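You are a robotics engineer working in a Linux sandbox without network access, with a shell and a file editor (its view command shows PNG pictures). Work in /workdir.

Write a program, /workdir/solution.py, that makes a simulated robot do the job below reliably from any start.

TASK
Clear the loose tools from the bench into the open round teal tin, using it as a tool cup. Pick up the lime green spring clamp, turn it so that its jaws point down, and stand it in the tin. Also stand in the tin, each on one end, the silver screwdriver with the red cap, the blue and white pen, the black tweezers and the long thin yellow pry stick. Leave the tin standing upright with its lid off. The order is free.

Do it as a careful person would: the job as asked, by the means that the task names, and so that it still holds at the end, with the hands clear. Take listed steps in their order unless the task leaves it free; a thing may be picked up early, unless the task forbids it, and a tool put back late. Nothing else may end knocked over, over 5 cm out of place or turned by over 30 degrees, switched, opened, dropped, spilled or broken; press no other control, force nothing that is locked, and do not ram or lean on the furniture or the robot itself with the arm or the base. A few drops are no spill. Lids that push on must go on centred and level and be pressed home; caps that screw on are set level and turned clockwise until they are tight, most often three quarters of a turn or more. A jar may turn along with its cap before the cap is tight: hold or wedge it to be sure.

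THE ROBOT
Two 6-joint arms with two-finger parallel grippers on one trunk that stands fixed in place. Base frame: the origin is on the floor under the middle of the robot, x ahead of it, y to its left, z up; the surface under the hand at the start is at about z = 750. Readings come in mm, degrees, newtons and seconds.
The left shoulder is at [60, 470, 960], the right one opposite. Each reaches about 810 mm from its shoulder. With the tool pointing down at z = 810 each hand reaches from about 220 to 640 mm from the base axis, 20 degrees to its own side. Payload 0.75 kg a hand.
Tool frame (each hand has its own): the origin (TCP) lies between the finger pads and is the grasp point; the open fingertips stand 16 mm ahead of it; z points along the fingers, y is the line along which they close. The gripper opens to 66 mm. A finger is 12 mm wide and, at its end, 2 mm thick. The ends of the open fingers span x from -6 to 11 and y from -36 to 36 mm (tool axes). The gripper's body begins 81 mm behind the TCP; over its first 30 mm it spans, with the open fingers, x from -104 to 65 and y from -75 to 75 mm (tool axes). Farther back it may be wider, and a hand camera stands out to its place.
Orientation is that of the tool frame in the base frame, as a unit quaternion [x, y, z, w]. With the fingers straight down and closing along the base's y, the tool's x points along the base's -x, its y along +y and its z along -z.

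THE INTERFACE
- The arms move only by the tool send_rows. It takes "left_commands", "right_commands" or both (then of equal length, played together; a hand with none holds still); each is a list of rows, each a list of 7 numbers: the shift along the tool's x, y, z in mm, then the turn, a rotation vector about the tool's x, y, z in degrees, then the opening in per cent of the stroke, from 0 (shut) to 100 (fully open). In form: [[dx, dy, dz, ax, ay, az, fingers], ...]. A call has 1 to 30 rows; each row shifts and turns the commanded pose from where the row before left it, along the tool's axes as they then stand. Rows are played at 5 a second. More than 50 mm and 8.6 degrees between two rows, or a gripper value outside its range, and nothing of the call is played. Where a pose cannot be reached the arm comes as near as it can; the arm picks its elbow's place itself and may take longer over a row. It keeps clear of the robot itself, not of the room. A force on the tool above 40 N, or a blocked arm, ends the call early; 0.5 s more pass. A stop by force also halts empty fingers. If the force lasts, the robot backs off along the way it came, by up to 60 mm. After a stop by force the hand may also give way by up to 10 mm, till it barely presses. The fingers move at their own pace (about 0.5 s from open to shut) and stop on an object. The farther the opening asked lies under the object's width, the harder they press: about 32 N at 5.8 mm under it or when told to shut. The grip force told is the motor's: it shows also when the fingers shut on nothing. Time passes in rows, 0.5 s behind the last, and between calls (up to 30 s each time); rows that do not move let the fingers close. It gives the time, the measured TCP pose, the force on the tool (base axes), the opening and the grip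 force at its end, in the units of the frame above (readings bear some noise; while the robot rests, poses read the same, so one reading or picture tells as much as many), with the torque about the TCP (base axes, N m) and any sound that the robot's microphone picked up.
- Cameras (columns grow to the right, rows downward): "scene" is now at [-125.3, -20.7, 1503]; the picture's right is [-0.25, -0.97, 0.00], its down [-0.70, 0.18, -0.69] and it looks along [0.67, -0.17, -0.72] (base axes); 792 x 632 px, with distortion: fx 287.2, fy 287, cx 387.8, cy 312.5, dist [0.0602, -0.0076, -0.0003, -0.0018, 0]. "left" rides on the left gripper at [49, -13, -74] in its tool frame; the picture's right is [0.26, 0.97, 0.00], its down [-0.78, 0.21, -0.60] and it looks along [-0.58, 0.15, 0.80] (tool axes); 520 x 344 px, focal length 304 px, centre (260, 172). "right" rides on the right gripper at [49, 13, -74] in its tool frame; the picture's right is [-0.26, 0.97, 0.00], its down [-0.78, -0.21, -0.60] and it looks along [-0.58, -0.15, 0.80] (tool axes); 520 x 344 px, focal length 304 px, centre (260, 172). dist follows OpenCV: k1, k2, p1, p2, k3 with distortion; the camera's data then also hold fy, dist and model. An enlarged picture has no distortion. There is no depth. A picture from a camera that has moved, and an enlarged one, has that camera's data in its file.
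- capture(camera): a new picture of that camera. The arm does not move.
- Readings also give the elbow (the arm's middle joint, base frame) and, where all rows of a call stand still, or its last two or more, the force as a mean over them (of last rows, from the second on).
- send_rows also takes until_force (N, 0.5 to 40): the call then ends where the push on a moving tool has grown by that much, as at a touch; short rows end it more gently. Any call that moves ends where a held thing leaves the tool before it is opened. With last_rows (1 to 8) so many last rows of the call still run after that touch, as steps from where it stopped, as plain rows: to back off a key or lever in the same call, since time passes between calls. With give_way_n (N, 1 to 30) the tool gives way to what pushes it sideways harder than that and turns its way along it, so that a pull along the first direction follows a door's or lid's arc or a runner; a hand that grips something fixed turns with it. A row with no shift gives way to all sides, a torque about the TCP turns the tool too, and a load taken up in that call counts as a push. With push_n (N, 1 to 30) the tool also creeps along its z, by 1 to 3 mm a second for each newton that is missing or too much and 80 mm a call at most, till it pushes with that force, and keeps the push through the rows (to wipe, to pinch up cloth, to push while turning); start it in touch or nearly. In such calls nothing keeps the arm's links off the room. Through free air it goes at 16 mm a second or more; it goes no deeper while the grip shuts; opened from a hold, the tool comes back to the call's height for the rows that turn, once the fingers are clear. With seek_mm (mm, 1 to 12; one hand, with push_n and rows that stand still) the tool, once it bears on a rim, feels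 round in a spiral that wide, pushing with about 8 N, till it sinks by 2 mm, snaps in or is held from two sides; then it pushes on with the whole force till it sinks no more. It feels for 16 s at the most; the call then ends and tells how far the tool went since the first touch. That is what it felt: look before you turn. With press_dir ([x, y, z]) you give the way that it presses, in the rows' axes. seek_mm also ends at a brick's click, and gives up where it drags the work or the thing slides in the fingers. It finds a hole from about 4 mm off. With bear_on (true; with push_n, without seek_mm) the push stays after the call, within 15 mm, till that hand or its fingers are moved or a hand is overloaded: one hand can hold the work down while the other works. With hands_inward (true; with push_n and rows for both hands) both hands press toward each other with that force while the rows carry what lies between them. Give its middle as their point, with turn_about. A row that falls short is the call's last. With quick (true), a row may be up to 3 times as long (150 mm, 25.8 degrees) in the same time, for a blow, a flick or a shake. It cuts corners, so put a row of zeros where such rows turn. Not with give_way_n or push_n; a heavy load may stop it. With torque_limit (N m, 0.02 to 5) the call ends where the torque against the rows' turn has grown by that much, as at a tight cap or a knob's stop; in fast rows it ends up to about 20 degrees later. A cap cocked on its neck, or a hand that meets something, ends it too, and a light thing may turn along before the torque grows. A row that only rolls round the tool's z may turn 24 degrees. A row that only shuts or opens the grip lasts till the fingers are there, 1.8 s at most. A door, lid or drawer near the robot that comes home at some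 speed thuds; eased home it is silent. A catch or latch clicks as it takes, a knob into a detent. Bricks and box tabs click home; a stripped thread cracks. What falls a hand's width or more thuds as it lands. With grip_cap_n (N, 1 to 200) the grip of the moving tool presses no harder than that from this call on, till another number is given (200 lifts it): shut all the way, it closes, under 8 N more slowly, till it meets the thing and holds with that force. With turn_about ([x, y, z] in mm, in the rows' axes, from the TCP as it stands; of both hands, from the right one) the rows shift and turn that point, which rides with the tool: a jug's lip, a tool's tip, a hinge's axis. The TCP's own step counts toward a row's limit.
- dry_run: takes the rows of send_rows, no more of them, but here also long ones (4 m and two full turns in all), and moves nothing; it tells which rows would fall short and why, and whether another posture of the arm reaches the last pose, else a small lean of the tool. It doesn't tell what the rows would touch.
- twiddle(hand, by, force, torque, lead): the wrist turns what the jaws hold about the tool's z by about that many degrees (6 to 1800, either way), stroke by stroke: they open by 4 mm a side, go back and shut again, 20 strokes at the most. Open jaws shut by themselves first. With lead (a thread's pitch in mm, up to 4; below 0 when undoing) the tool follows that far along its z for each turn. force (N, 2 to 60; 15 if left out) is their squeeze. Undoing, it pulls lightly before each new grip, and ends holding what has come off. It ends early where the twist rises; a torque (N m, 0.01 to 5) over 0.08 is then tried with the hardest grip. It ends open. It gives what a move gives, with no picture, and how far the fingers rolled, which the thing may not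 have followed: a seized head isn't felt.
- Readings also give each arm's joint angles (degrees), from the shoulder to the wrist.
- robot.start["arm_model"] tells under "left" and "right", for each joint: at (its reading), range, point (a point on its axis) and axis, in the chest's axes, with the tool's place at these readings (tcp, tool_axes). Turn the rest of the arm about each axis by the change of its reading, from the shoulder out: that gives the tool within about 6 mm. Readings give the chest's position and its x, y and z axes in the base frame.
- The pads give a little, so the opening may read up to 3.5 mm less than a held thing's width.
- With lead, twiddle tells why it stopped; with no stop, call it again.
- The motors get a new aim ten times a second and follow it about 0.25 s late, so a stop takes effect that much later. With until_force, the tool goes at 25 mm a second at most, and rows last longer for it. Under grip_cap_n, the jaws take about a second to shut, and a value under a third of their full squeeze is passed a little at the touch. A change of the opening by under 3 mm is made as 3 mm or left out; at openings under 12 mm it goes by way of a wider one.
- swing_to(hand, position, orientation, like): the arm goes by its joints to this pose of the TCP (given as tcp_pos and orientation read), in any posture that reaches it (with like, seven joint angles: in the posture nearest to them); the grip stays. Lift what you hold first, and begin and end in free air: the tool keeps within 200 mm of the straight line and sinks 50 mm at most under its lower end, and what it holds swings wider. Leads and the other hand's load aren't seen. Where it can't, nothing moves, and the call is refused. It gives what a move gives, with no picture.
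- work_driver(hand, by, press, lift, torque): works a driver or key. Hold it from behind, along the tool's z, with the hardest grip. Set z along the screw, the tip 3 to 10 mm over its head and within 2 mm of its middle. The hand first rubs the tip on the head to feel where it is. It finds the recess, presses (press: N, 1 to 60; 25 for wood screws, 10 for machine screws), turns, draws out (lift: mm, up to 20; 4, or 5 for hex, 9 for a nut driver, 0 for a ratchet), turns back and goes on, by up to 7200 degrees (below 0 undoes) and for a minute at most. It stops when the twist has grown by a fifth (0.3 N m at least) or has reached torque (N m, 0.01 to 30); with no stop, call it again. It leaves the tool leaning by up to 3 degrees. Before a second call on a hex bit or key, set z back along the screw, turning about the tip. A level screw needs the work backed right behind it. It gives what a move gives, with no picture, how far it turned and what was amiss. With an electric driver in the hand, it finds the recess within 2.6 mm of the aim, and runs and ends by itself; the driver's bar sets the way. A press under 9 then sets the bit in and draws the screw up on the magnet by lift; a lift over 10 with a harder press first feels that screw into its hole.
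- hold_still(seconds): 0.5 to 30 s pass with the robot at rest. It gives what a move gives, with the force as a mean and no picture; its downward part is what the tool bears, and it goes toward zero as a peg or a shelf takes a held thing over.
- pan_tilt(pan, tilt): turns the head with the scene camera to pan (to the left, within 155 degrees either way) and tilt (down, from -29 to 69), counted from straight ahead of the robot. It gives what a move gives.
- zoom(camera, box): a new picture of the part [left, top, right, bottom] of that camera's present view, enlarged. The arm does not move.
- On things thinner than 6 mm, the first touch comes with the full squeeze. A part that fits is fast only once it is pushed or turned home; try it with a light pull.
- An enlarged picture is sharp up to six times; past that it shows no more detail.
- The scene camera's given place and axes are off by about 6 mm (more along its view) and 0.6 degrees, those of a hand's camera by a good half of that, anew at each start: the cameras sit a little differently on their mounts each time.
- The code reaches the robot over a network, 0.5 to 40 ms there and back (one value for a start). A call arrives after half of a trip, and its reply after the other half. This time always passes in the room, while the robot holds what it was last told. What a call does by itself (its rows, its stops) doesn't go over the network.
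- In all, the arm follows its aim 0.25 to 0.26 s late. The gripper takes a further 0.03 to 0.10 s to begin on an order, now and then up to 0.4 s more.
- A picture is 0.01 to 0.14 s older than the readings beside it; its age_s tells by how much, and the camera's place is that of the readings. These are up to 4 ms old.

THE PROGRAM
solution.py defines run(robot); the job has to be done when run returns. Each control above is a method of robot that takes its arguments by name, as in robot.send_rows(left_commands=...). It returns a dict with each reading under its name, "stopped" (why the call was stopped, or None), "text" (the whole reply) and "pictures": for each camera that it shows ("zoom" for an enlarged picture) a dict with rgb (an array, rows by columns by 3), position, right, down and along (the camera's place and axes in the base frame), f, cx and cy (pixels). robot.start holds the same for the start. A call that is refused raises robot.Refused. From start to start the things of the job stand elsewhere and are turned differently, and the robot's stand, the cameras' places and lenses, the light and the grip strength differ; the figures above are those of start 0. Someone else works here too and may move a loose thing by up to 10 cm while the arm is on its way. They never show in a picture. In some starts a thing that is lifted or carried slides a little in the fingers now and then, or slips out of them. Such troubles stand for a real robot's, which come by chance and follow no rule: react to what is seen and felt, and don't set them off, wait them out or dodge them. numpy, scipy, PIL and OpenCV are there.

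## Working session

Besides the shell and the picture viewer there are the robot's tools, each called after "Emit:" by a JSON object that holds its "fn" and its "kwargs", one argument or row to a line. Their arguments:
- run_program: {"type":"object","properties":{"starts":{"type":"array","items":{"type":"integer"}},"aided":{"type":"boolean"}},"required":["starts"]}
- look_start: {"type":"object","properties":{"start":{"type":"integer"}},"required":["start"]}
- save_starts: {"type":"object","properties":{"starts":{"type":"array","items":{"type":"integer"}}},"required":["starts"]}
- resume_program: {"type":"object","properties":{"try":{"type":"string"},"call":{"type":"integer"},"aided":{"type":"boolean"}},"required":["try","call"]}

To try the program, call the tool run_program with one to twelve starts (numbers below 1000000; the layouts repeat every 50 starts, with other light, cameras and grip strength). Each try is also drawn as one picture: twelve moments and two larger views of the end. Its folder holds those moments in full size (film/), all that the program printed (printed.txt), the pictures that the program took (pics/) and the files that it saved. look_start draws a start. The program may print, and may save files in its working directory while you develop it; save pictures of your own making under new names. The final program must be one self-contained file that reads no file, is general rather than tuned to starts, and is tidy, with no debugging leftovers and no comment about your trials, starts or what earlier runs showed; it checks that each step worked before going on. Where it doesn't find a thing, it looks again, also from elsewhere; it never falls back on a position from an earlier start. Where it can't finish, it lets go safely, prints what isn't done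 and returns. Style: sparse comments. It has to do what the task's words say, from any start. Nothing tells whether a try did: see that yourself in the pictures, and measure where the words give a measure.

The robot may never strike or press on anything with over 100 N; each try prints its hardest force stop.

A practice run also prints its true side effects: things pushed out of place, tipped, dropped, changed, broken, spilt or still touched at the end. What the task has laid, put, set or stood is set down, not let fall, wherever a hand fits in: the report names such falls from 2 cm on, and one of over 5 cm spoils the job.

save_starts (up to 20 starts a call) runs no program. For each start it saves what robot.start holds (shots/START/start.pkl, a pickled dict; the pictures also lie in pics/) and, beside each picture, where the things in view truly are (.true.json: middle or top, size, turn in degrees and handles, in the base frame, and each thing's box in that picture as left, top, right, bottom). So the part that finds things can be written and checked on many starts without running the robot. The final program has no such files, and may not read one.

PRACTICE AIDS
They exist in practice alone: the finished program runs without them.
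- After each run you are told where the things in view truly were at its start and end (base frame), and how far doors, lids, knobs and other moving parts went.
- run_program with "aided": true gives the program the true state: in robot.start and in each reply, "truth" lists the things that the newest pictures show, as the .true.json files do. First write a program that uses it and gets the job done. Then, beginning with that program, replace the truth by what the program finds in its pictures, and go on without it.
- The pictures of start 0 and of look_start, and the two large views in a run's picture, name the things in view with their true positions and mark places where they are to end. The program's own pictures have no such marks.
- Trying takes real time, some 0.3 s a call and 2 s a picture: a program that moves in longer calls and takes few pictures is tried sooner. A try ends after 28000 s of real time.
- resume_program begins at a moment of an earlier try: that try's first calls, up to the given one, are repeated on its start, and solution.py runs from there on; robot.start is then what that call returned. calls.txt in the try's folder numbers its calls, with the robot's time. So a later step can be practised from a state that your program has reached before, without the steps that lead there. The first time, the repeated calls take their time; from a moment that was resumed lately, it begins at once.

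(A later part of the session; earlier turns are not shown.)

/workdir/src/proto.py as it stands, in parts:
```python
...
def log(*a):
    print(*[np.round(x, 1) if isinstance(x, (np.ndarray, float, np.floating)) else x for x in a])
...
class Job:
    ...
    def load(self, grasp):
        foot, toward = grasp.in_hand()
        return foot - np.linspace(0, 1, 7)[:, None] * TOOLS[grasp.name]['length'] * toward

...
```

```bash
cd /workdir; cat src/arm.py src/cam.py src/proto.py
```

```text
# ---------------------------------------------------------------- arms

class Arm:
    """Moves one arm, leading each joint by as much as friction makes it lag."""

    def __init__(self, robot, hand):
        self.robot, self.hand = robot, hand
        self.read(robot.start)
        self.command = (self.p, self.R)
        self.sense = np.zeros(6)
        self.opening = 66.0

    def read(self, reply):
        self.p = np.array(reply[self.hand + "_tcp_pos"], float)
        self.R = Rotation.from_quat(reply[self.hand + "_orientation"]).as_matrix()
        self.q = ik(self.hand, self.p, self.R)
        self.force = np.array(reply[self.hand + "_force"], float)
        self.width = reply[self.hand + "_grip_width"]

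    def lead(self, q, sense):
        reach = np.linalg.norm((arm_frames(self.hand, q)[1] - SHOULDER[self.hand])[:2])
        return sense * np.array([0.15, 0.72 if sense[1] > 0 else 0.1 + 0.0034 * reach, 0.35, 0.2, 0.3, 0.2])

    def send(self, poses, opening=None, **options):
        """Plays commanded poses; returns whether they all ran."""
        if opening is not None:
            self.opening = opening
        rows, ends = [], []
        p0, R0 = self.command
        for p, R in poses:
            twist = spin_of(R0.T @ R)
            n = int(max(np.linalg.norm(p - p0) / 48, np.linalg.norm(twist) / 8.4)) + 1
            for i in range(n):
                shift = (R0 @ spin(twist * i / n)).T @ (p - p0) / n
                rows.append([*map(float, shift), *map(float, twist / n), float(np.clip(self.opening / 0.66, 0, 100))])
                ends.append((p0 + (p - p0) * (i + 1) / n, R0 @ spin(twist * (i + 1) / n)))
            p0, R0 = p, R
        for i in range(0, len(rows), 30):
            reply = self.robot.send_rows(**{self.hand + "_commands": rows[i:i + 30]}, **options)
            self.read(reply)
            self.command = ends[min(i + 30, len(rows)) - 1]
            if reply["stopped"]:
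                log("STOP", self.hand, reply["stopped"])
                self.command, self.sense = (self.p, self.R), np.zeros(6)
                return False
        return True

    def follow(self, path, opening=None, fresh=False):
        trim = np.clip(ik(self.hand, *self.command) - self.q - self.lead(self.q, self.sense), -0.6, 0.6) * (not fresh)
        poses, turning_point = [], self.q
        for q in path:
            moved = np.abs(q - turning_point) > 0.07
            self.sense = np.where(moved, np.sign(q - turning_point), self.sense)
            turning_point = np.where(moved, q, turning_point)
            poses.append(fk(self.hand, q + self.lead(q, self.sense) + trim * np.exp(-np.abs(q - self.q) / 12)))
        return self.send(poses, opening)

    def line(self, p, R=None, step=20.0, opening=None, fresh=False):
        R = self.R if R is None else R
        twist = spin_of(R @ self.R.T)
        n = int(max(np.linalg.norm(p - self.p) / step, np.linalg.norm(twist) / (0.25 * step))) + 1
        parts = np.linspace(0, 1, n + 1)[1:, None]
        path = ik(self.hand, self.p + parts * (p - self.p), spin(parts * twist) @ self.R)
        return self.follow(path, opening, fresh)

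    def settle(self, p, R, within=1.5, tries=3):
        for _ in range(tries):
            if np.linalg.norm(p - self.p) > within:
                self.line(p, R, step=10)

    def nudge(self, shift):
        p, R = self.command
        return self.send([(p + shift, R)])

    def grip(self, opening, rows=1, **options):
        return self.send([self.command] * rows, opening, **options)

    def feel(self, way, distance, step=2.0):
        """Goes on downward in short steps until something holds the hand back; returns whether it did."""
        start, lags, forces = self.p, [], []
        while (self.p - start) @ way < distance and len(lags) < 8 + distance / step:
            lags.append(self.p[2] - self.command[0][2])
            forces.append(self.force[2])
            if not self.nudge(step * way):
                return True
            behind = self.p[2] - self.command[0][2] - np.median(lags[-5:])
            harder = self.force[2] - np.median(forces[-5:])
            FEEL.append((self.p, behind, harder))
            if len(lags) > 1 and behind > 1.2 and behind + harder > 5:
                return True
        return False

    def ease(self, share=0.6):
        """Takes the weight off the fingertips without lifting them."""
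        self.sense = np.sign(ik(self.hand, self.p + UP, self.R) - self.q)
        self.send([fk(self.hand, self.q + share * self.lead(self.q, self.sense))] * 2)


# ---------------------------------------------------------------- cameras

class View:
    """A picture and its camera."""

    def __init__(self, picture):
        self.rgb = picture.get("rgb")
        self.position = np.array(picture["position"], float)
        axes = np.array([picture[k] for k in ("right", "down", "along")], float).T
        self.axes = Rotation.from_matrix(axes).as_matrix()
        self.f = np.array([picture["f"], picture.get("fy", picture["f"])], float)
        self.centre = np.array([picture["cx"], picture["cy"]], float)
        self.dist = picture.get("dist")

    def project(self, points):
        d = (points - self.position) @ self.axes
        xy = d[..., :2] / np.maximum(d[..., 2:], 1.0)
        if self.dist is not None:
            r2 = (xy**2).sum(-1, keepdims=True)
            xy = xy * (1 + self.dist[0] * r2 + self.dist[1] * r2**2)
        return self.centre + self.f * xy

    def ray(self, pixels):
        xy = (np.asarray(pixels, float) - self.centre) / self.f
        return unit(np.concatenate([xy, np.ones_like(xy[..., :1])], -1) @ self.axes.T)

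    def on_level(self, pixels, z):
        d = self.ray(pixels)
        return self.position + d * (z - self.position[2]) / d[..., 2:]

    def sample(self, points, image=None):
        """Colours at a grid of points; black outside the picture."""
        uv = (self.project(points) - 0.5).astype(np.float32)
        return cv2.remap(self.rgb if image is None else image, uv[..., 0], uv[..., 1], cv2.INTER_LINEAR)


def zoom_on(robot, camera, whole, points, margin=0):
    """An enlarged picture that covers the points; whole is that camera's present, plain view."""
    height, width = whole.rgb.shape[:2]
    uv = whole.project(np.asarray(points, float))
    low, high = uv.min(0) - margin, uv.max(0) + margin
    scale = np.clip(max((high - low) / [width, height]), 1 / 7, 1)
    size = scale * np.array([width, height])
    corner = np.clip((low + high - size) / 2, 0, [width, height] - size)
    reply = robot.zoom(camera=camera, box=[int(v) for v in (*corner, *(corner + size))])
    debug_truth(robot, reply)
    return View(reply["pictures"]["zoom"])


def box_corners(centre, half):
    return centre + np.array([(x, y, z) for x in (-1, 1) for y in (-1, 1) for z in (-1, 1)]) * half


def hand_camera(hand):
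    """Place and axes of a hand's camera in its tool frame."""
    s = SIDE[hand]
    axes = np.array([[-0.26 * s, 0.97, 0.0], [-0.78, -0.21 * s, -0.60], [-0.58, -0.15 * s, 0.80]]).T
    return np.array([49.0, 13 * s, -74.0]), Rotation.from_matrix(axes).as_matrix()


def hand_view(robot, arm):
    """The plain view of a hand's camera as it stands, without a picture of its own."""
    view = View(robot.start["pictures"][arm.hand])
    offset, axes = hand_camera(arm.hand)
    view.position, view.axes = arm.p + arm.R @ offset, arm.R @ axes
    return view


def watch_posture(bench, hand):
    """A posture in which the free hand's camera sees the tin from the side, between its open fingers."""
    offset, _ = hand_camera(hand)
    sight = unit(FINGERTIP + [-6, 0, 0] - offset)
    target = np.append(bench.tin[:2], TIN_RIM + 25)
    best = (np.inf, None)
    for azimuth in (45, 55, 65, 75, 85):
        for dip in (22, 30, 38):
            for distance in (260, 290, 330, 380):
                look = turn("z", SIDE[hand] * azimuth) @ turn("y", dip) @ [1, 0, 0]
                R = turn("z", SIDE[hand] * azimuth) @ turn("y", 90 + dip + 30)
                R = aligning(R @ sight, look) @ R
                p = target - distance * look - R @ offset
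                q = ik(hand, p, R)
                cost = strain(q) + 0.05 * abs(azimuth - 80) + 0.02 * distance + 0.08 * abs(dip - 38)
                if cost < best[0] and in_range(q, 3) and hand_gap(bench, p, R, 66, True) > 25:
                    best = (cost, q)
    return best[1]


import pickle
TRUTH = []
FEEL = []
META = []
NAMES = dict(screwdriver='red capped screwdriver', pen='blue pen', tweezers='black tweezers', stick='yellow pry stick', clamp='lime spring clamp')
def log(*a):
    print(*[np.round(x, 1) if isinstance(x, (np.ndarray, float, np.floating)) else x for x in a])
def debug_truth(robot, reply):
    TRUTH[:] = reply.get('truth', [])
def note(tag, **k):
    META.append(dict(tag=tag, truth=list(TRUTH), **k)); pickle.dump(META, open('meta.pkl', 'wb'))
def true_things():
    t = {x['name']: dict(x, centre=x['top']) for x in TRUTH if 'top' in x}
    t.update({x['name']: x for x in TRUTH if 'centre' in x})
    return t
def true_lying():
    t, out = true_things(), {}
    for n, k in NAMES.items():
        if k in t and t[k]['foot_top_z'][1] < 770:
            a = heading(t[k]['yaw']); c = np.array(t[k]['centre']); l = np.cross(UP, a)
            if n == 'screwdriver': c = c + 4 * a; a = -a
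            if n == 'clamp': c = c - 8 * l; a = -a
            if n == 'tweezers': c = c - 1.5 * l
            out[n] = Lying(n, c, a)
    return out
def show(*names):
    t = true_things()
    for n in names:
        x = t.get(NAMES.get(n, n))
        if x: log('    TRUE', n, *[x.get(k) for k in ('centre', 'yaw', 'tilt', 'foot_top_z')])

PARK = np.array([-4.0, -28.0, 128.0, 0.0, 70.0, 0.0])
SLOTS = [((-12, 0), (10, 0)), ((-10, 11), (10, 3)), ((-10, -11), (10, -3)), ((-14, 0), (10, 0))]

class Job:
    def __init__(self, robot):
        self.robot, self.bench = robot, Bench()
        self.arms = {h: Arm(robot, h) for h in SIDE}
        self.scene = View(robot.start['pictures']['scene'])

    def travel(self, arm, q, load=None, opening=None):
        width = max(arm.width, arm.opening if opening is None else opening)
        return arm.follow(route(self.bench, arm.hand, arm.q, q, width, load), opening)

    def park(self, arm):
        if np.abs(arm.q - PARK).max() > 5:
            self.travel(arm, PARK, opening=66)

    def survey(self):
        b = self.bench
        for y in (-170, 280):
            zoom_on(self.robot, 'scene', self.scene, box_corners(np.array([490, y, 755.]), [200, 240, 0])); note('survey', standing=list(b.standing))
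        t = true_things(); b.lying = true_lying()
        b.tin = np.array(t['teal tin']['centre'])
        if b.front is None:
            b.lid = np.array([x for x in self.robot.start['truth'] + TRUTH if x['name'] == 'teal tin lid'][0]['centre']); b.front = b.lid[0] - 200; b.fence()
        show('teal tin', *b.standing)

    def pick(self, grasp, tool):
        arm = self.arms[grasp.hand]
        log('PICK', tool.name, grasp.hand, np.array([grasp.end, grasp.tilt, grasp.roll, grasp.skew, grasp.cost]))
        p, R = grasp.pose(tool)
        self.travel(arm, ik(arm.hand, p + 50 * UP, R), opening=66)
        def look(tag):
            debug_truth(0, self.robot.capture(camera=arm.hand))
            note(tag, name=tool.name, hand=arm.hand, p=arm.p, R=arm.R, width=arm.width, middle=tool.middle, axis=tool.axis, grasp=vars(grasp))
        look('hover')
        arm.line(p + 15 * UP, R, step=10, opening=grasp.opening)
        look('near')
        ok = arm.feel(-UP, 26)
        log('  touched', ok, arm.p - p)
        arm.ease()
        arm.grip(0, 4)
        log('  shut', arm.p - p, arm.force, arm.width)
        arm.line(arm.p + 50 * UP, step=10, fresh=True)
        look('lifted')
        log('  lifted', arm.p - p, arm.width)
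        return arm

    def load(self, grasp):
        foot, toward = grasp.in_hand()
        return foot - np.linspace(0, 1, 7)[:, None] * TOOLS[grasp.name]['length'] * toward

    def relay(self, grasp, tool, spot):
        arm = self.pick(grasp, tool)
        p, R = grasp_pose(spot, grasp.end, grasp.reach, grasp.tilt, 0, 0, 10)
        log('RELAY to', spot.middle, bearing(spot.axis))
        self.travel(arm, ik(arm.hand, p + 45 * UP, R), self.load(grasp))
        arm.line(p + 12 * UP, R, step=10)
        arm.feel(-UP, 26)
        arm.ease()
        arm.grip(arm.width + 22, 3)
        arm.line(arm.p + 50 * UP, step=12, fresh=True)
        self.park(arm)

    def stand(self, grasp, tool):
        b = self.bench
        arm = self.pick(grasp, tool)
        other = self.arms['left' if arm.hand == 'right' else 'right']
        foot, toward = grasp.in_hand()
        self.travel(other, watch_posture(b, other.hand), opening=66)
        def pair(tag):
            k = dict(name=tool.name, hand=arm.hand, p=arm.p, R=arm.R, width=arm.width, grasp=vars(grasp), tin=b.tin, standing={n: vars(t) for n, t in b.standing.items()}, watch=(other.p, other.R))
            zoom_on(self.robot, other.hand, hand_view(self.robot, other), box_corners(np.append(b.tin[:2], 835), [35, 35, 85]), 15); note(tag + '_side', **k)
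            zoom_on(self.robot, 'scene', self.scene, box_corners(np.append(b.tin[:2], 850), [45, 45, 100])); note(tag + '_scene', **k)
        pair('empty')
        b.tin = np.array(true_things()['teal tin']['centre'])
        blocked = []
        err = None
        for attempt in range(4):
            spot, R, cost = way_in(b, grasp, blocked)
            rise = -R @ toward
            log('  way', spot - b.tin, bearing(rise), np.degrees(np.arccos(rise[2])), cost)
            above = spot + rise * (TIN_RIM + 26 - TIN_FLOOR) / rise[2]
            if err is None:
                self.travel(arm, ik(arm.hand, above - R @ foot, R), self.load(grasp))
                arm.settle(above - R @ foot, R)
                pair('held')
                if arm.width < 1: break
                t = true_things()[NAMES[tool.name]]
                L = tool.spec['length']
                believed = arm.p + arm.R @ (foot - toward * (L / 2 - (4 * grasp.end if tool.name == 'screwdriver' else 0)))
                seen = np.array(t['centre'])
                if tool.name == 'clamp': seen = (seen + true_things()['clamp arm']['centre']) / 2 if 'clamp arm' in true_things() else seen
                err = (seen - believed) * [1.5, 1.5, 1]
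                log('  held error', seen - believed, 'foot z error', t['foot_top_z'][0] - (arm.p + arm.R @ foot)[2], 'width', arm.width)
                show(tool.name)
            arm.settle(above - R @ foot - err, R)
            arm.line(above - R @ foot - err - 16 * rise, R, step=5)
            FEEL.clear()
            hit = arm.feel(-rise, 80, 3.0)
            at = arm.p + arm.R @ foot + err
            log('  felt', hit, at - spot, np.array([f[1] for f in FEEL]), np.array([f[2] for f in FEEL]))
            if at[2] < TIN_FLOOR + (18 if tool.name == 'clamp' else 10): break
            blocked.append(at)
            arm.line(above - R @ foot - err, R, step=10, fresh=True)
        arm.ease(0.2)
        pair('down'); show(tool.name)
        arm.grip(48 if tool.name == 'clamp' else arm.width + 12, 4)
        arm.line(arm.p - 45 * arm.R[:, 2] + 15 * UP, step=8, fresh=True)
        arm.line(arm.p - 30 * arm.R[:, 2] + 20 * UP, step=20)
        way = unit(rise * [1, 1, 0]); f = (spot - b.tin) * [1, 1, 0]
        fall = np.sqrt((f @ way)**2 + (17 if tool.name == 'clamp' else 24)**2 - f @ f) - f @ way
        b.standing[tool.name] = Upright(tool.name, grasp.end, spot, fall * way + 59 * UP, R[:, 1]); b.lying.pop(tool.name)
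        self.park(arm)
        pair('stood')
        self.park(other)

    def run(self):
        b = self.bench
        for arm in self.arms.values():
            arm.follow(joint_path(arm.hand, [arm.q, PARK]))
        for _ in range(10):
            self.survey()
            todo = [n for n in b.lying if n not in b.standing]
            if not todo: break
            name = min(todo, key=['clamp', 'pen', 'tweezers', 'screwdriver', 'stick'].index)
            tool = b.lying[name]
            g = best_final(b, tool)
            if g and g.cost < 4: self.stand(g, tool)
            else:
                cost, r, spot = best_relay(b, tool)
                if g and g.cost < cost + 2: self.stand(g, tool)
                else: self.relay(r, tool, spot)
        zoom_on(self.robot, 'scene', self.scene, box_corners(np.append(b.tin[:2], 820), [70, 70, 80])); note('end')

def run(robot):
    try: Job(robot).run()
    finally: print('.' * 1500)
```

```bash
cd /workdir; ls runs; ls runs/009_start10 runs/009_start10/pics | head -150; cut -c1-260 runs/009_start10/printed.txt | head -150
```

```text
002_start1
003_start0
004_start0
005_start0
005_start2
006_start1
007_start1
008_start1
009_start0
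009_start10
009_start13
009_start9
runs/009_start10:
calls.txt
film
film.png
meta.pkl
pics
printed.txt
solution.py

runs/009_start10/pics:
000_left.json
000_left.png
000_right.json
000_right.png
000_scene.json
000_scene.png
004_zoom.json
004_zoom.png
005_zoom.json
005_zoom.png
008_right.json
008_right.png
010_right.json
010_right.png
021_right.json
021_right.png
035_zoom.json
035_zoom.png
036_zoom.json
036_zoom.png
040_left.json
040_left.png
042_left.json
042_left.png
055_left.json
055_left.png
058_zoom.json
058_zoom.png
059_zoom.json
059_zoom.png
066_zoom.json
066_zoom.png
067_zoom.json
067_zoom.png
099_zoom.json
099_zoom.png
100_zoom.json
100_zoom.png
107_zoom.json
107_zoom.png
108_zoom.json
108_zoom.png
110_zoom.json
110_zoom.png
111_zoom.json
111_zoom.png
114_right.json
114_right.png
116_right.json
116_right.png
131_right.json
131_right.png
134_zoom.json
134_zoom.png
135_zoom.json
135_zoom.png
141_zoom.json
141_zoom.png
142_zoom.json
142_zoom.png
192_zoom.json
192_zoom.png
193_zoom.json
193_zoom.png
199_zoom.json
199_zoom.png
200_zoom.json
200_zoom.png
202_zoom.json
202_zoom.png
203_zoom.json
203_zoom.png
205_left.json
205_left.png
207_left.json
207_left.png
220_left.json
220_left.png
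223_zoom.json
223_zoom.png
224_zoom.json
224_zoom.png
228_zoom.json
228_zoom.png
229_zoom.json
229_zoom.png
261_zoom.json
261_zoom.png
262_zoom.json
262_zoom.png
268_zoom.json
268_zoom.png
269_zoom.json
269_zoom.png
271_zoom.json
271_zoom.png
272_zoom.json
272_zoom.png
275_left.json
275_left.png
278_left.json
278_left.png
292_left.json
292_left.png
295_zoom.json
295_zoom.png
296_zoom.json
296_zoom.png
300_zoom.json
300_zoom.png
301_zoom.json
301_zoom.png
331_zoom.json
331_zoom.png
332_zoom.json
332_zoom.png
339_zoom.json
339_zoom.png
340_zoom.json
340_zoom.png
342_zoom.json
342_zoom.png
343_zoom.json
343_zoom.png
346_left.json
346_left.png
348_left.json
348_left.png
361_left.json
361_left.png
363_zoom.json
363_zoom.png
364_zoom.json
364_zoom.png
371_zoom.json
371_zoom.png
372_zoom.json
372_zoom.png
427_zoom.json
427_zoom.png
    TRUE teal tin [460.0, 63.0, 754.0] 91.0 None None
PICK clamp right [ 1.  12.  12.  14.   5.6]
  touched True [ 0.4 -2.   0.6]
  shut [ 2.  -0.4  5.9] [ 7.4  7.8 -0.6] 19.4
  lifted [ 1.1 -0.6 54.9] 19.4
RELAY to [440. -65. 755.] -30.0
    TRUE teal tin [460.0, 63.0, 754.0] 91.0 None None
PICK clamp left [ 1.  27.   0.   0.   0.3]
  touched True [-1.6  0.9  0.2]
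  shut [-1.4  1.7  0.4] [-0.6 -1.8 -0.2] 13.7
  lifted [-0.8  4.2 46.1] 13.7
  way [ -0.4  -3.5 -28. ] -68.0 9.0 1.8
STOP left stopped in row 11 (left hand): the force on the tool passed its limit at 40 N (the readings are from after the stop) (hand on the other arm); the commanded pose is now the measured one
  held error [ 1.5  4.5 -3.5] foot z error -6.5 width 13.7
    TRUE clamp [472.0, 49.0, 869.0] -121.0 80 [830.0, 908.0]
  felt True [ 4.5 -1.   4.8] [-0.8  0.1  1.1  0.7 -0.7 -0.  -0.8  0.1  1.1  1.1  0.2  1.  -0.1 -0.8
 -0.3 -1.3 -1.1 -0.4  0.5  1.   0.8 -0.5  2.2  4.6] [ 0.4  0.5  0.7 -0.9 -0.6 -0.7 -0.3  1.   0.9  0.4  0.2 -0.8  0.1  0.7
 -0.5  0.5 -0.9  1.2 -1.2  1.1 -0.2  0.1  0.7  3.4]
    TRUE clamp [467.0, 51.0, 793.0] -121.0 80 [754.0, 832.0]
    TRUE teal tin [455.0, 59.0, 754.0] 89.0 None None
    TRUE clamp [468.0, 51.0, 792.0] -58.0 79 [754.0, 831.0]
PICK pen right [ 1.  12.   0.   0.   0.6]
  touched True [1.  3.4 0.3]
  shut [5.4 6.4 5.4] [-0.5 -0.7 -0.6] 9.4
  lifted [ 9.5  9.6 65.8] 9.4
  way [  0.  15. -28.] -0.0 8.0 1.7
  held error [-15.4  22.1  -1.3] foot z error -2.9 width 9.4
    TRUE pen [466.0, 98.0, 908.0] 160.0 90 [839.0, 976.0]
  felt True [11.5  3.7 49.2] [ 0.4  0.4 -0.4 -0.2 -0.4 -0.2  0.3  2.6  5.5] [0.3 1.2 0.3 0.1 1.4 0.1 0.5 1.5 2.5]
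  way [ -6.  12. -28.] 30.0 8.0 1.9
  felt True [ 6.6  6.5 -0. ] [-1.3 -0.8  0.6  0.4  0.   0.3  0.9 -0.6  0.4  0.6  0.   1.3  0.3  0.2
 -0.6 -0.3  0.6  0.3 -2.4 -1.6 -0.6  0.4 -1.1  0.1  2.9  4.7] [ 0.4  1.3 -0.8  0.2  0.2 -1.5 -0.6  0.1  0.1  0.5  0.2 -1.1 -0.4 -1.2
 -0.2  0.3  1.4 -0.3 -0.1  1.1  0.3  0.2  0.6  1.   1.7  3.3]
    TRUE pen [482.0, 69.0, 829.0] -159.0 87 [761.0, 897.0]
    TRUE teal tin [460.0, 62.0, 754.0] 85.0 None None
    TRUE clamp [475.0, 60.0, 790.0] 18.0 90 [751.0, 829.0]
    TRUE pen [474.0, 72.0, 808.0] -158.0 68 [750.0, 866.0]
PICK tweezers left [ 1.  19.   0.   0.   0.2]
  touched True [-0.3 -1.2  0.3]
  shut [-3.2 -5.4  1.1] [ 7.4 -5.4 -1.7] 2.9
  lifted [ -3.6 -12.1  53.8] 2.9
  way [-18.   0. -28.] -60.0 8.0 6.9
  held error [-1.7  4.7 -7.5] foot z error -8.0 width 2.9
    TRUE tweezers [451.0, 49.0, 887.0] 120.0 82 [831.0, 943.0]
  felt True [-0.3 -1.6  2.3] [-0.4 -0.5  0.8  1.1  0.5 -0.8 -0.7 -0.1  0.3 -0.3  0.8  0.4  0.4 -0.3
 -0.2  0.1 -0.3 -0.4  0.4  1.  -1.2 -0.   1.3  3.7] [ 1.8  0.8 -0.6 -0.3  0.2 -0.3 -0.4  0.3  0.1 -0.6 -0.4  0.9  0.7 -0.5
  0.6 -0.2  0.   0.  -0.6  0.5  0.2  0.2  1.3  1.5]
    TRUE tweezers [444.0, 50.0, 809.0] 114.0 81 [753.0, 865.0]
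    TRUE teal tin [460.0, 61.0, 754.0] 85.0 None None
    TRUE clamp [475.0, 61.0, 790.0] 21.0 91 [751.0, 829.0]
    TRUE pen [475.0, 72.0, 809.0] -168.0 78 [751.0, 867.0]
    TRUE tweezers [457.0, 42.0, 805.0] 140.0 64 [753.0, 856.0]
PICK screwdriver left [-1.  19.   0.   0.   0.6]
  touched True [ 0.6 -1.  -0.6]
  shut [-2.1 -3.8 -0.1] [ 3.1 -2.7 -0.5] 7.2
  lifted [-5.3 -8.7 53. ] 7.2
  way [-18.   6. -28.] 60.0 8.0 12.7
  held error [ 1.1  3.6 -3.3] foot z error 4.1 width 7.2
    TRUE screwdriver [453.0, 89.0, 901.0] -128.0 93 [841.0, 961.0]
  felt True [-1.2 -3.1  2.2] [ 0.1 -2.2 -2.2 -1.4 -0.3 -0.6 -0.6 -1.1 -2.2 -0.5 -1.3 -1.  -1.2 -0.6
  0.6 -0.   0.7  0.5 -0.4 -0.3  0.7  0.2  2.5  4.5] [-2.  -1.   1.2  0.2  0.1 -0.4  0.1  0.1  0.4  0.5 -0.6  0.1  0.5  1.3
  1.1  0.3 -0.6  0.5  0.6  0.3 -0.2  0.5 -0.2  3.2]
    TRUE screwdriver [443.0, 69.0, 823.0] -130.0 93 [763.0, 883.0]
    TRUE teal tin [456.0, 62.0, 754.0] 86.0 None None
    TRUE clamp [471.0, 61.0, 790.0] 19.0 91 [751.0, 829.0]
    TRUE pen [476.0, 72.0, 814.0] -165.0 78 [751.0, 877.0]
    TRUE tweezers [456.0, 42.0, 806.0] 151.0 69 [753.0, 859.0]
    TRUE screwdriver [468.0, 81.0, 814.0] -148.0 73 [761.0, 868.0]
PICK stick left [ 1.  12.   0.   0.   0.2]
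  touched True [-0.6  0.4 -0.9]
  shut [-2.9 -2.4 -0.1] [ 5.6 -3.1 -0.9] 3.2
  lifted [-4.8 -5.4 53.5] 3.2
  way [ 12.  12. -28.] -60.0 8.0 14.5
  held error [ 0.7  2.8 -1.3] foot z error -1.9 width 3.2
    TRUE stick [478.0, 57.0, 900.0] 129.0 83 [838.0, 962.0]
  felt True [ 5.4 -7.7 38.8] [-0.2  0.1 -1.1 -0.6  1.9  2.5  1.3 -0.6  0.4  0.3  0.6  2.9  5.1] [ 0.4  0.4  0.1  0.8 -0.3  0.1  0.5  0.5  1.   0.7  0.1  1.6  2.7]
  way [-21.   0. -28.] -60.0 8.0 17.0
  felt True [ 4.2 -9.2 59.2] [-0.2  0.5  0.  -0.3  2.7  5.3] [-0.1 -0.7 -0.5  0.8  2.1  1.6]
  way [  3.   6. -28.] -30.0 8.0 17.6
  felt True [ 7.5 -5.2 39.2] [-0.8  0.3 -0.4 -0.5  0.3  0.2 -0.1 -0.4 -0.4 -0.2  2.6  5.4] [-1.2 -0.1 -0.1  0.3  0.6 -0.1 -0.5  0.2  1.1  0.4  1.2  2.3]
  way [-21.   0. -28.] 60.0 8.0 18.1
  felt True [ 5.6  2.2 58.9] [ 1.1 -0.9  1.2 -0.6  2.8  4.5] [-0.3  1.8  0.5  0.2  2.2  3. ]
    TRUE stick [433.0, 68.0, 902.0] -136.0 92 [841.0, 964.0]
    TRUE teal tin [462.0, 63.0, 754.0] 85.0 None None
    TRUE clamp [469.0, 58.0, 793.0] 124.0 94 [754.0, 832.0]
    TRUE pen [480.0, 74.0, 814.0] -172.0 78 [751.0, 876.0]
    TRUE tweezers [465.0, 44.0, 805.0] 156.0 71 [754.0, 856.0]
    TRUE screwdriver [471.0, 83.0, 815.0] -144.0 78 [761.0, 869.0]
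    TRUE stick [446.0, 115.0, 752.0] -131.0 180 [750.0, 755.0]
....................................................................................................................................................................................................................................................................
```

```bash
cd /workdir; cat mont.py; cd runs/009_start10/pics; python ../../../mont.py ../../../v/a.png 4 400 066_zoom.png 067_zoom.png 107_zoom.png 108_zoom.png 114_right.png 116_right.png 131_right.png 141_zoom.png 142_zoom.png 199_zoom.png 200_zoom.png 363_zoom.png; cd ../..; for s in 0 13; do echo == $s; grep -A3 PICK 009_start$s/printed.txt | cut -c1-200 | grep -v '^--'; done
```

```text
import sys
from PIL import Image
out=sys.argv[1]; cols=int(sys.argv[2]); w=int(sys.argv[3]); fs=sys.argv[4:]
ims=[Image.open(f).convert('RGB') for f in fs]
ims=[i.resize((w,int(i.height*w/i.width)),Image.LANCZOS) for i in ims]
h=max(i.height for i in ims)
W=Image.new('RGB',(cols*w,h*((len(ims)+cols-1)//cols)))
from PIL import ImageDraw
for k,i in enumerate(ims):
    ImageDraw.Draw(i).text((3,3),'/'.join(fs[k].split('/')[-3::2]),fill=(255,255,0))
    W.paste(i,((k%cols)*w,(k//cols)*h))
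W.save(out)
== 0
PICK clamp right [-1.   0.   0.   0.   0.1]
  touched True [0.9 0.4 0.6]
  shut [2.1 2.3 3. ] [-1.9 -0.7 -0.8] 20.7
  lifted [ 1.8  2.1 53.4] 20.7
PICK clamp right [ 1.  27.   0.   0.   0.3]
  touched True [-1.6  1.7  1.7]
  shut [-3.5  2.5  2.4] [2.8 1.  0.5] 15.0
  lifted [-5.4  3.1 51.8] 15.0
PICK pen right [ 1.  12.   0.   0.   0.3]
  touched True [ 0.4  2.5 -1.2]
  shut [ 0.2  3.4 -0.9] [1.4 1.1 0.4] 9.2
  lifted [-1.1  5.5 47.2] 9.2
PICK tweezers left [-1.  26.  12.  24.   6.3]
  touched True [-0.9  1.  -0.5]
  shut [-1.1  1.   1.2] [-3.1  1.2 -3.5] 0.0
  lifted [-2.  -0.4 49.1] 0.0
PICK screwdriver left [ 1.  19.   0.   0.   0.3]
  touched True [-0.8 -0.9 -0.5]
  shut [-1.  -0.3  0.2] [-2.   2.6  0.3] 5.1
  lifted [ 0.1  0.  50.6] 5.1
PICK stick left [-1.  19.   0.   0.   0.3]
  touched True [-2.8 -2.  -1.2]
  shut [-4.1 -2.1 -0.7] [0.3 1.4 0.7] 3.5
  lifted [-4.5 -2.9 51.3] 3.5
== 13
PICK clamp right [  1.  -24.    0.    0.    0.8]
  touched True [-1.1  3.3  0.5]
  shut [-2.3  3.3  0.2] [ 9.5  8.1 -0.4] 17.6
  lifted [-4.2  5.3 49.4] 17.6
PICK clamp right [ 1.  27.   6.   0.   1.1]
  touched True [ 1.1 -2.5  3.6]
  shut [ 0.7 -2.7  3.8] [4.6 6.6 0.3] 12.6
  lifted [ 0.3 -2.4 54. ] 12.6
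PICK pen left [-1.  12.  -6.   0.   0.6]
  touched True [ 2.3  2.1 -2.7]
  shut [ 4.9 -2.   6.9] [ 2.9 -5.6  1.6] 0.0
  lifted [ 4.8 -0.3 54. ] 0.0
PICK tweezers left [-1.   0.  -6.  14.   1.6]
  touched True [-3.6 -0.2 -0.4]
  shut [-3.8  0.4  0.4] [ 3.4 -0.7  0.5] 4.0
  lifted [-3.3  1.2 48.4] 4.0
PICK tweezers left [-1.  12.   0.   0.   0.2]
  touched True [1.5 1.9 1.4]
  shut [1.4 1.1 2.2] [-1.1  0.2 -0.5] 4.0
  lifted [ 0.3  0.7 52.8] 4.0
PICK screwdriver left [-1.  12.   0.   0.   0.2]
  touched True [ 1.6  2.1 -1.3]
  shut [ 0.1  3.9 -1.8] [ 12.  -24.9   0.1] 7.4
  lifted [-1.5  6.6 46.8] 7.4
PICK stick left [-1.  19.   0.   0.   0.1]
  touched True [0.5 0.1 0.8]
  shut [-3.4 -0.1  1.1] [10.  -4.3 -1.3] 3.2
  lifted [-6.6  0.4 53.2] 3.2
```

View /workdir/v/a.png

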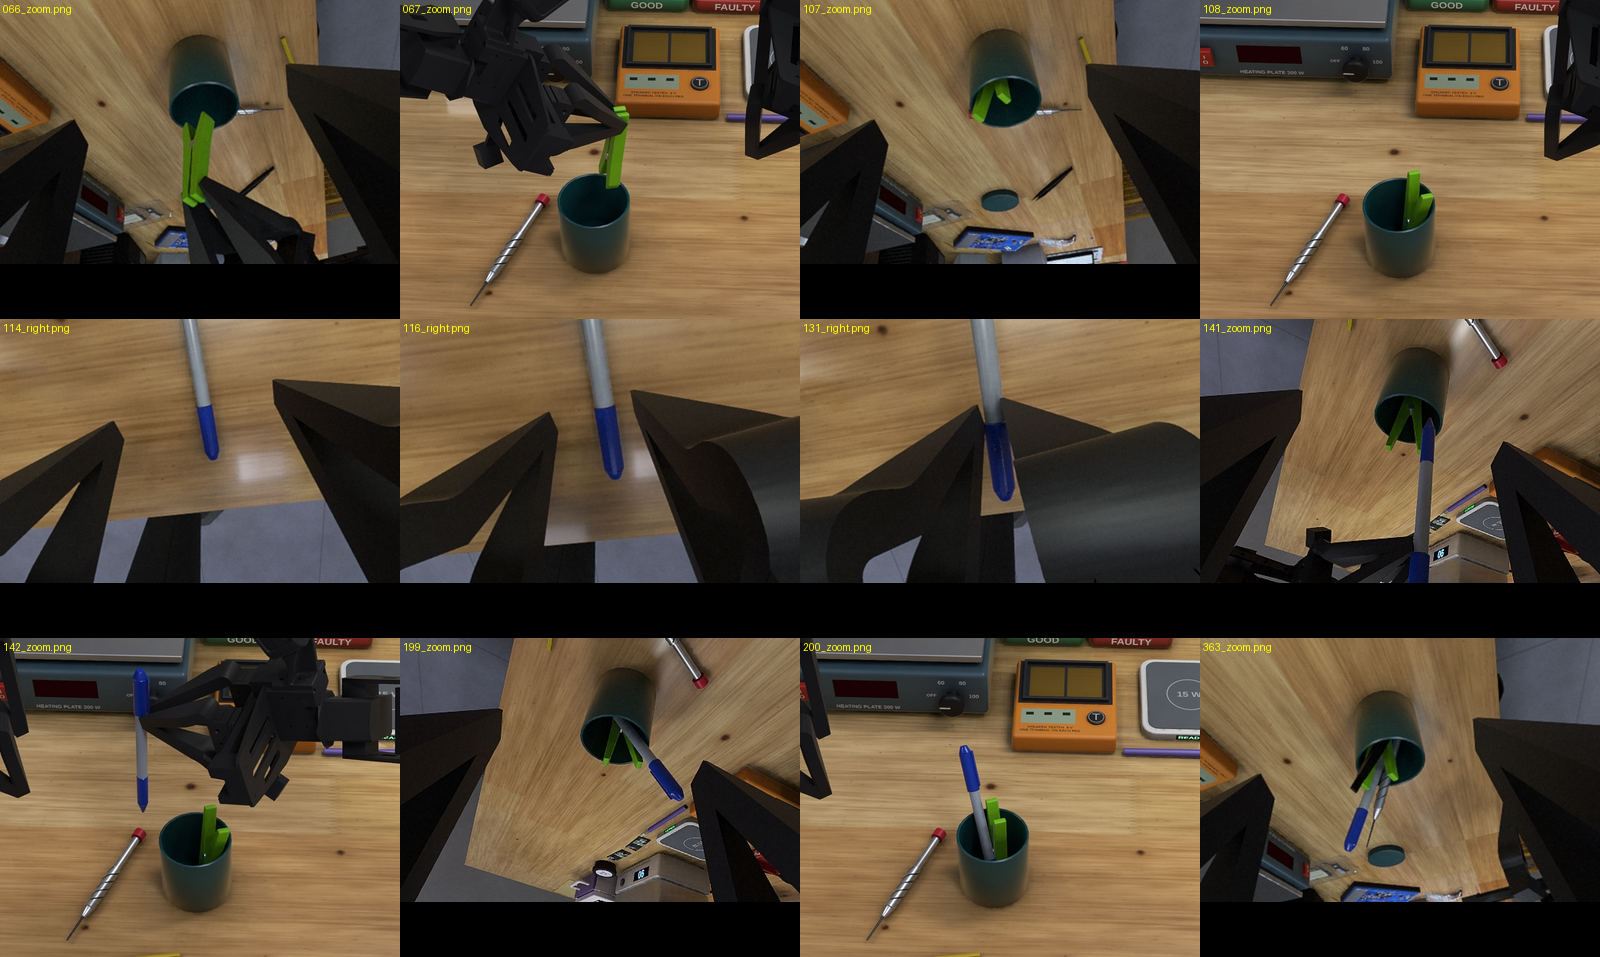

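```bash
cd /workdir; cat > ds.py <<'E'
import pickle, glob, json, os, numpy as np
from PIL import Image
def load_pic(f):
    d=json.load(open(f[:-4]+'.json')); d['rgb']=np.array(Image.open(f).convert('RGB')); return d
def dataset(run):
    meta=pickle.load(open(run+'/meta.pkl','rb'))
    fs=sorted([f for f in glob.glob(run+'/pics/*.png') if not os.path.basename(f).startswith('000')], key=lambda f:int(os.path.basename(f).split('_')[0]))
    for m,f in zip(meta,fs): m['file']=f
    return meta
E
python - <<'E'
from ds import *
import subprocess
fs=[]
for run,name in (('runs/009_start0','tweezers'),('runs/009_start13','pen'),('runs/009_start9','tweezers'),('runs/009_start13','screwdriver')):
    m=[x for x in dataset(run) if x.get('name')==name and x['tag'] in('hover','near','lifted')][:3]
    fs+=[x['file'] for x in m]
subprocess.run(['python','mont.py','v/a.png','3','520']+fs)
print(json.load(open(fs[0][:-4]+'.json')))
E
```

```text
{'position': [597.8, 158.3, 906.9], 'right': [-0.7835, -0.6147, -0.091], 'down': [-0.621, 0.7689, 0.1524], 'along': [-0.0237, 0.176, -0.9841], 'f': 304.2, 'cx': 260.0, 'cy': 172.0, 'age_s': 0.027}
```

View /workdir/v/a.png

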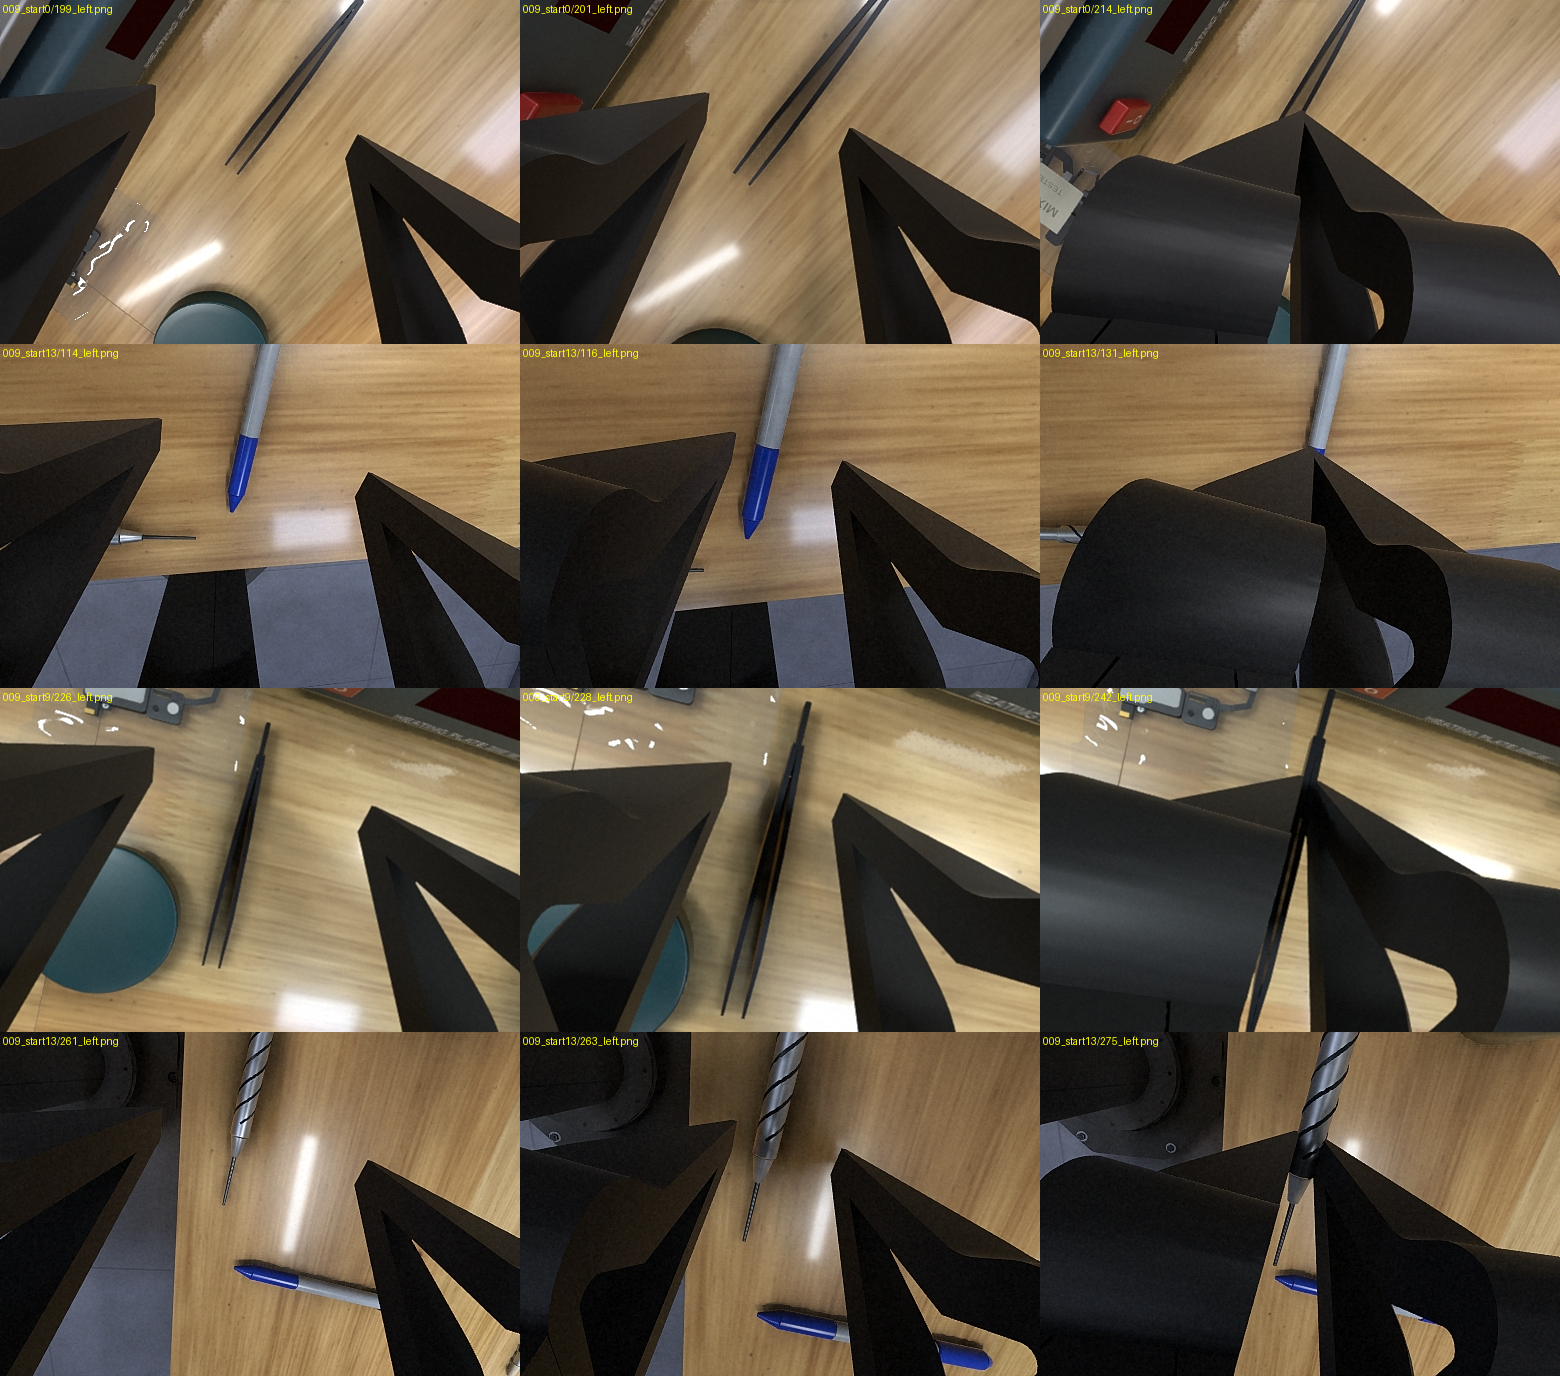

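```bash
cd /workdir; ls shots/0 shots/0/pics; python - <<'E'
import numpy as np, cv2
from PIL import Image
for s in range(20):
    out=[]
    for cam in ('scene','left','right'):
        a=np.array(Image.open(f'shots/{s}/pics/000_{cam}.png').convert('RGB')).astype(float)+1
        u=np.log(a[...,0]/a[...,1]); v=np.log(a[...,2]/a[...,1])
        m=(u>0.05)&(u<0.55)&(v<-0.12)&(v>-0.95)&(a[...,0]>70)
        c=np.median(a[m],0)
        out.append('%s %.2f u%.2f v%.2f'%(c.astype(int), m.mean(), np.median(u[m]), np.median(v[m])))
    print(s,' | '.join(out))
E
python - <<'E'
import sys; sys.path.insert(0,'/workdir')
from ds import *
import subprocess,os
os.chdir('/workdir')
fs=[]
for s in (0,9,13):
    fs+=[x['file'] for x in dataset(f'runs/009_start{s}') if x['tag']=='survey'][:2][::-1]
subprocess.run(['python','mont.py','v/a.png','2','700']+fs)
E
```

```text
shots/0:
pics
start.pkl

shots/0/pics:
000_left.json
000_left.png
000_left.true.json
000_right.json
000_right.png
000_right.true.json
000_scene.json
000_scene.png
000_scene.true.json
0 [203 161 112] 0.08 u0.21 v-0.34 | [164 131  90] 0.48 u0.21 v-0.36 | [165 137  97] 0.46 u0.18 v-0.36
1 [139 125  90] 0.12 u0.10 v-0.34 | [133 117  86] 0.37 u0.11 v-0.31 | [196 169 118] 0.44 u0.14 v-0.36
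2 [189 155 106] 0.10 u0.18 v-0.37 | [188 149 102] 0.45 u0.21 v-0.36 | [192 160 109] 0.48 u0.17 v-0.39
3 [184 142  93] 0.08 u0.23 v-0.42 | [158 125  85] 0.40 u0.22 v-0.37 | [152 120  80] 0.51 u0.21 v-0.42
4 [162 138  99] 0.09 u0.14 v-0.33 | [142 120  84] 0.43 u0.15 v-0.33 | [164 136  93] 0.44 u0.18 v-0.37
5 [178 142  97] 0.13 u0.21 v-0.36 | [171 137  96] 0.40 u0.19 v-0.33 | [151 117  80] 0.47 u0.24 v-0.39
6 [199 161 107] 0.12 u0.19 v-0.37 | [171 144 103] 0.45 u0.16 v-0.31 | [187 165 117] 0.42 u0.12 v-0.34
7 [148 125  85] 0.10 u0.16 v-0.37 | [138 117  83] 0.38 u0.15 v-0.32 | [175 156 115] 0.25 u0.11 v-0.30
8 [170 140  93] 0.09 u0.18 v-0.39 | [150 121  81] 0.32 u0.20 v-0.38 | [180 153  99] 0.25 u0.16 v-0.37
9 [176 143  99] 0.07 u0.18 v-0.36 | [188 154 105] 0.40 u0.17 v-0.37 | [150 124  86] 0.38 u0.18 v-0.37
10 [196 158 109] 0.08 u0.20 v-0.36 | [128 102  71] 0.37 u0.22 v-0.34 | [135 111  75] 0.48 u0.19 v-0.40
11 [152 133  97] 0.11 u0.12 v-0.31 | [252 215 148] 0.26 u0.15 v-0.36 | [144 115  79] 0.50 u0.21 v-0.38
12 [176 140  96] 0.10 u0.21 v-0.37 | [143 117  85] 0.29 u0.18 v-0.30 | [161 137  96] 0.51 u0.16 v-0.36
13 [181 143  96] 0.16 u0.22 v-0.39 | [160 133  93] 0.40 u0.17 v-0.33 | [163 138  97] 0.42 u0.16 v-0.36
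14 [168 134  85] 0.10 u0.21 v-0.43 | [182 152 105] 0.42 u0.17 v-0.35 | [170 141  85] 0.26 u0.19 v-0.43
15 [207 176 128] 0.07 u0.13 v-0.29 | [173 144 104] 0.43 u0.17 v-0.31 | [198 170 125] 0.26 u0.14 v-0.30
16 [233 190 127] 0.05 u0.17 v-0.31 | [166 137  93] 0.37 u0.18 v-0.36 | [177 143  99] 0.30 u0.20 v-0.36
17 [188 158 106] 0.14 u0.16 v-0.39 | [152 126  88] 0.45 u0.16 v-0.35 | [179 151 103] 0.47 u0.16 v-0.39
18 [180 159 114] 0.12 u0.11 v-0.33 | [170 146 108] 0.43 u0.14 v-0.29 | [195 168 119] 0.48 u0.15 v-0.35
19 [171 140  95] 0.14 u0.19 v-0.37 | [151 122  84] 0.41 u0.20 v-0.36 | [145 124  87] 0.40 u0.15 v-0.36
```

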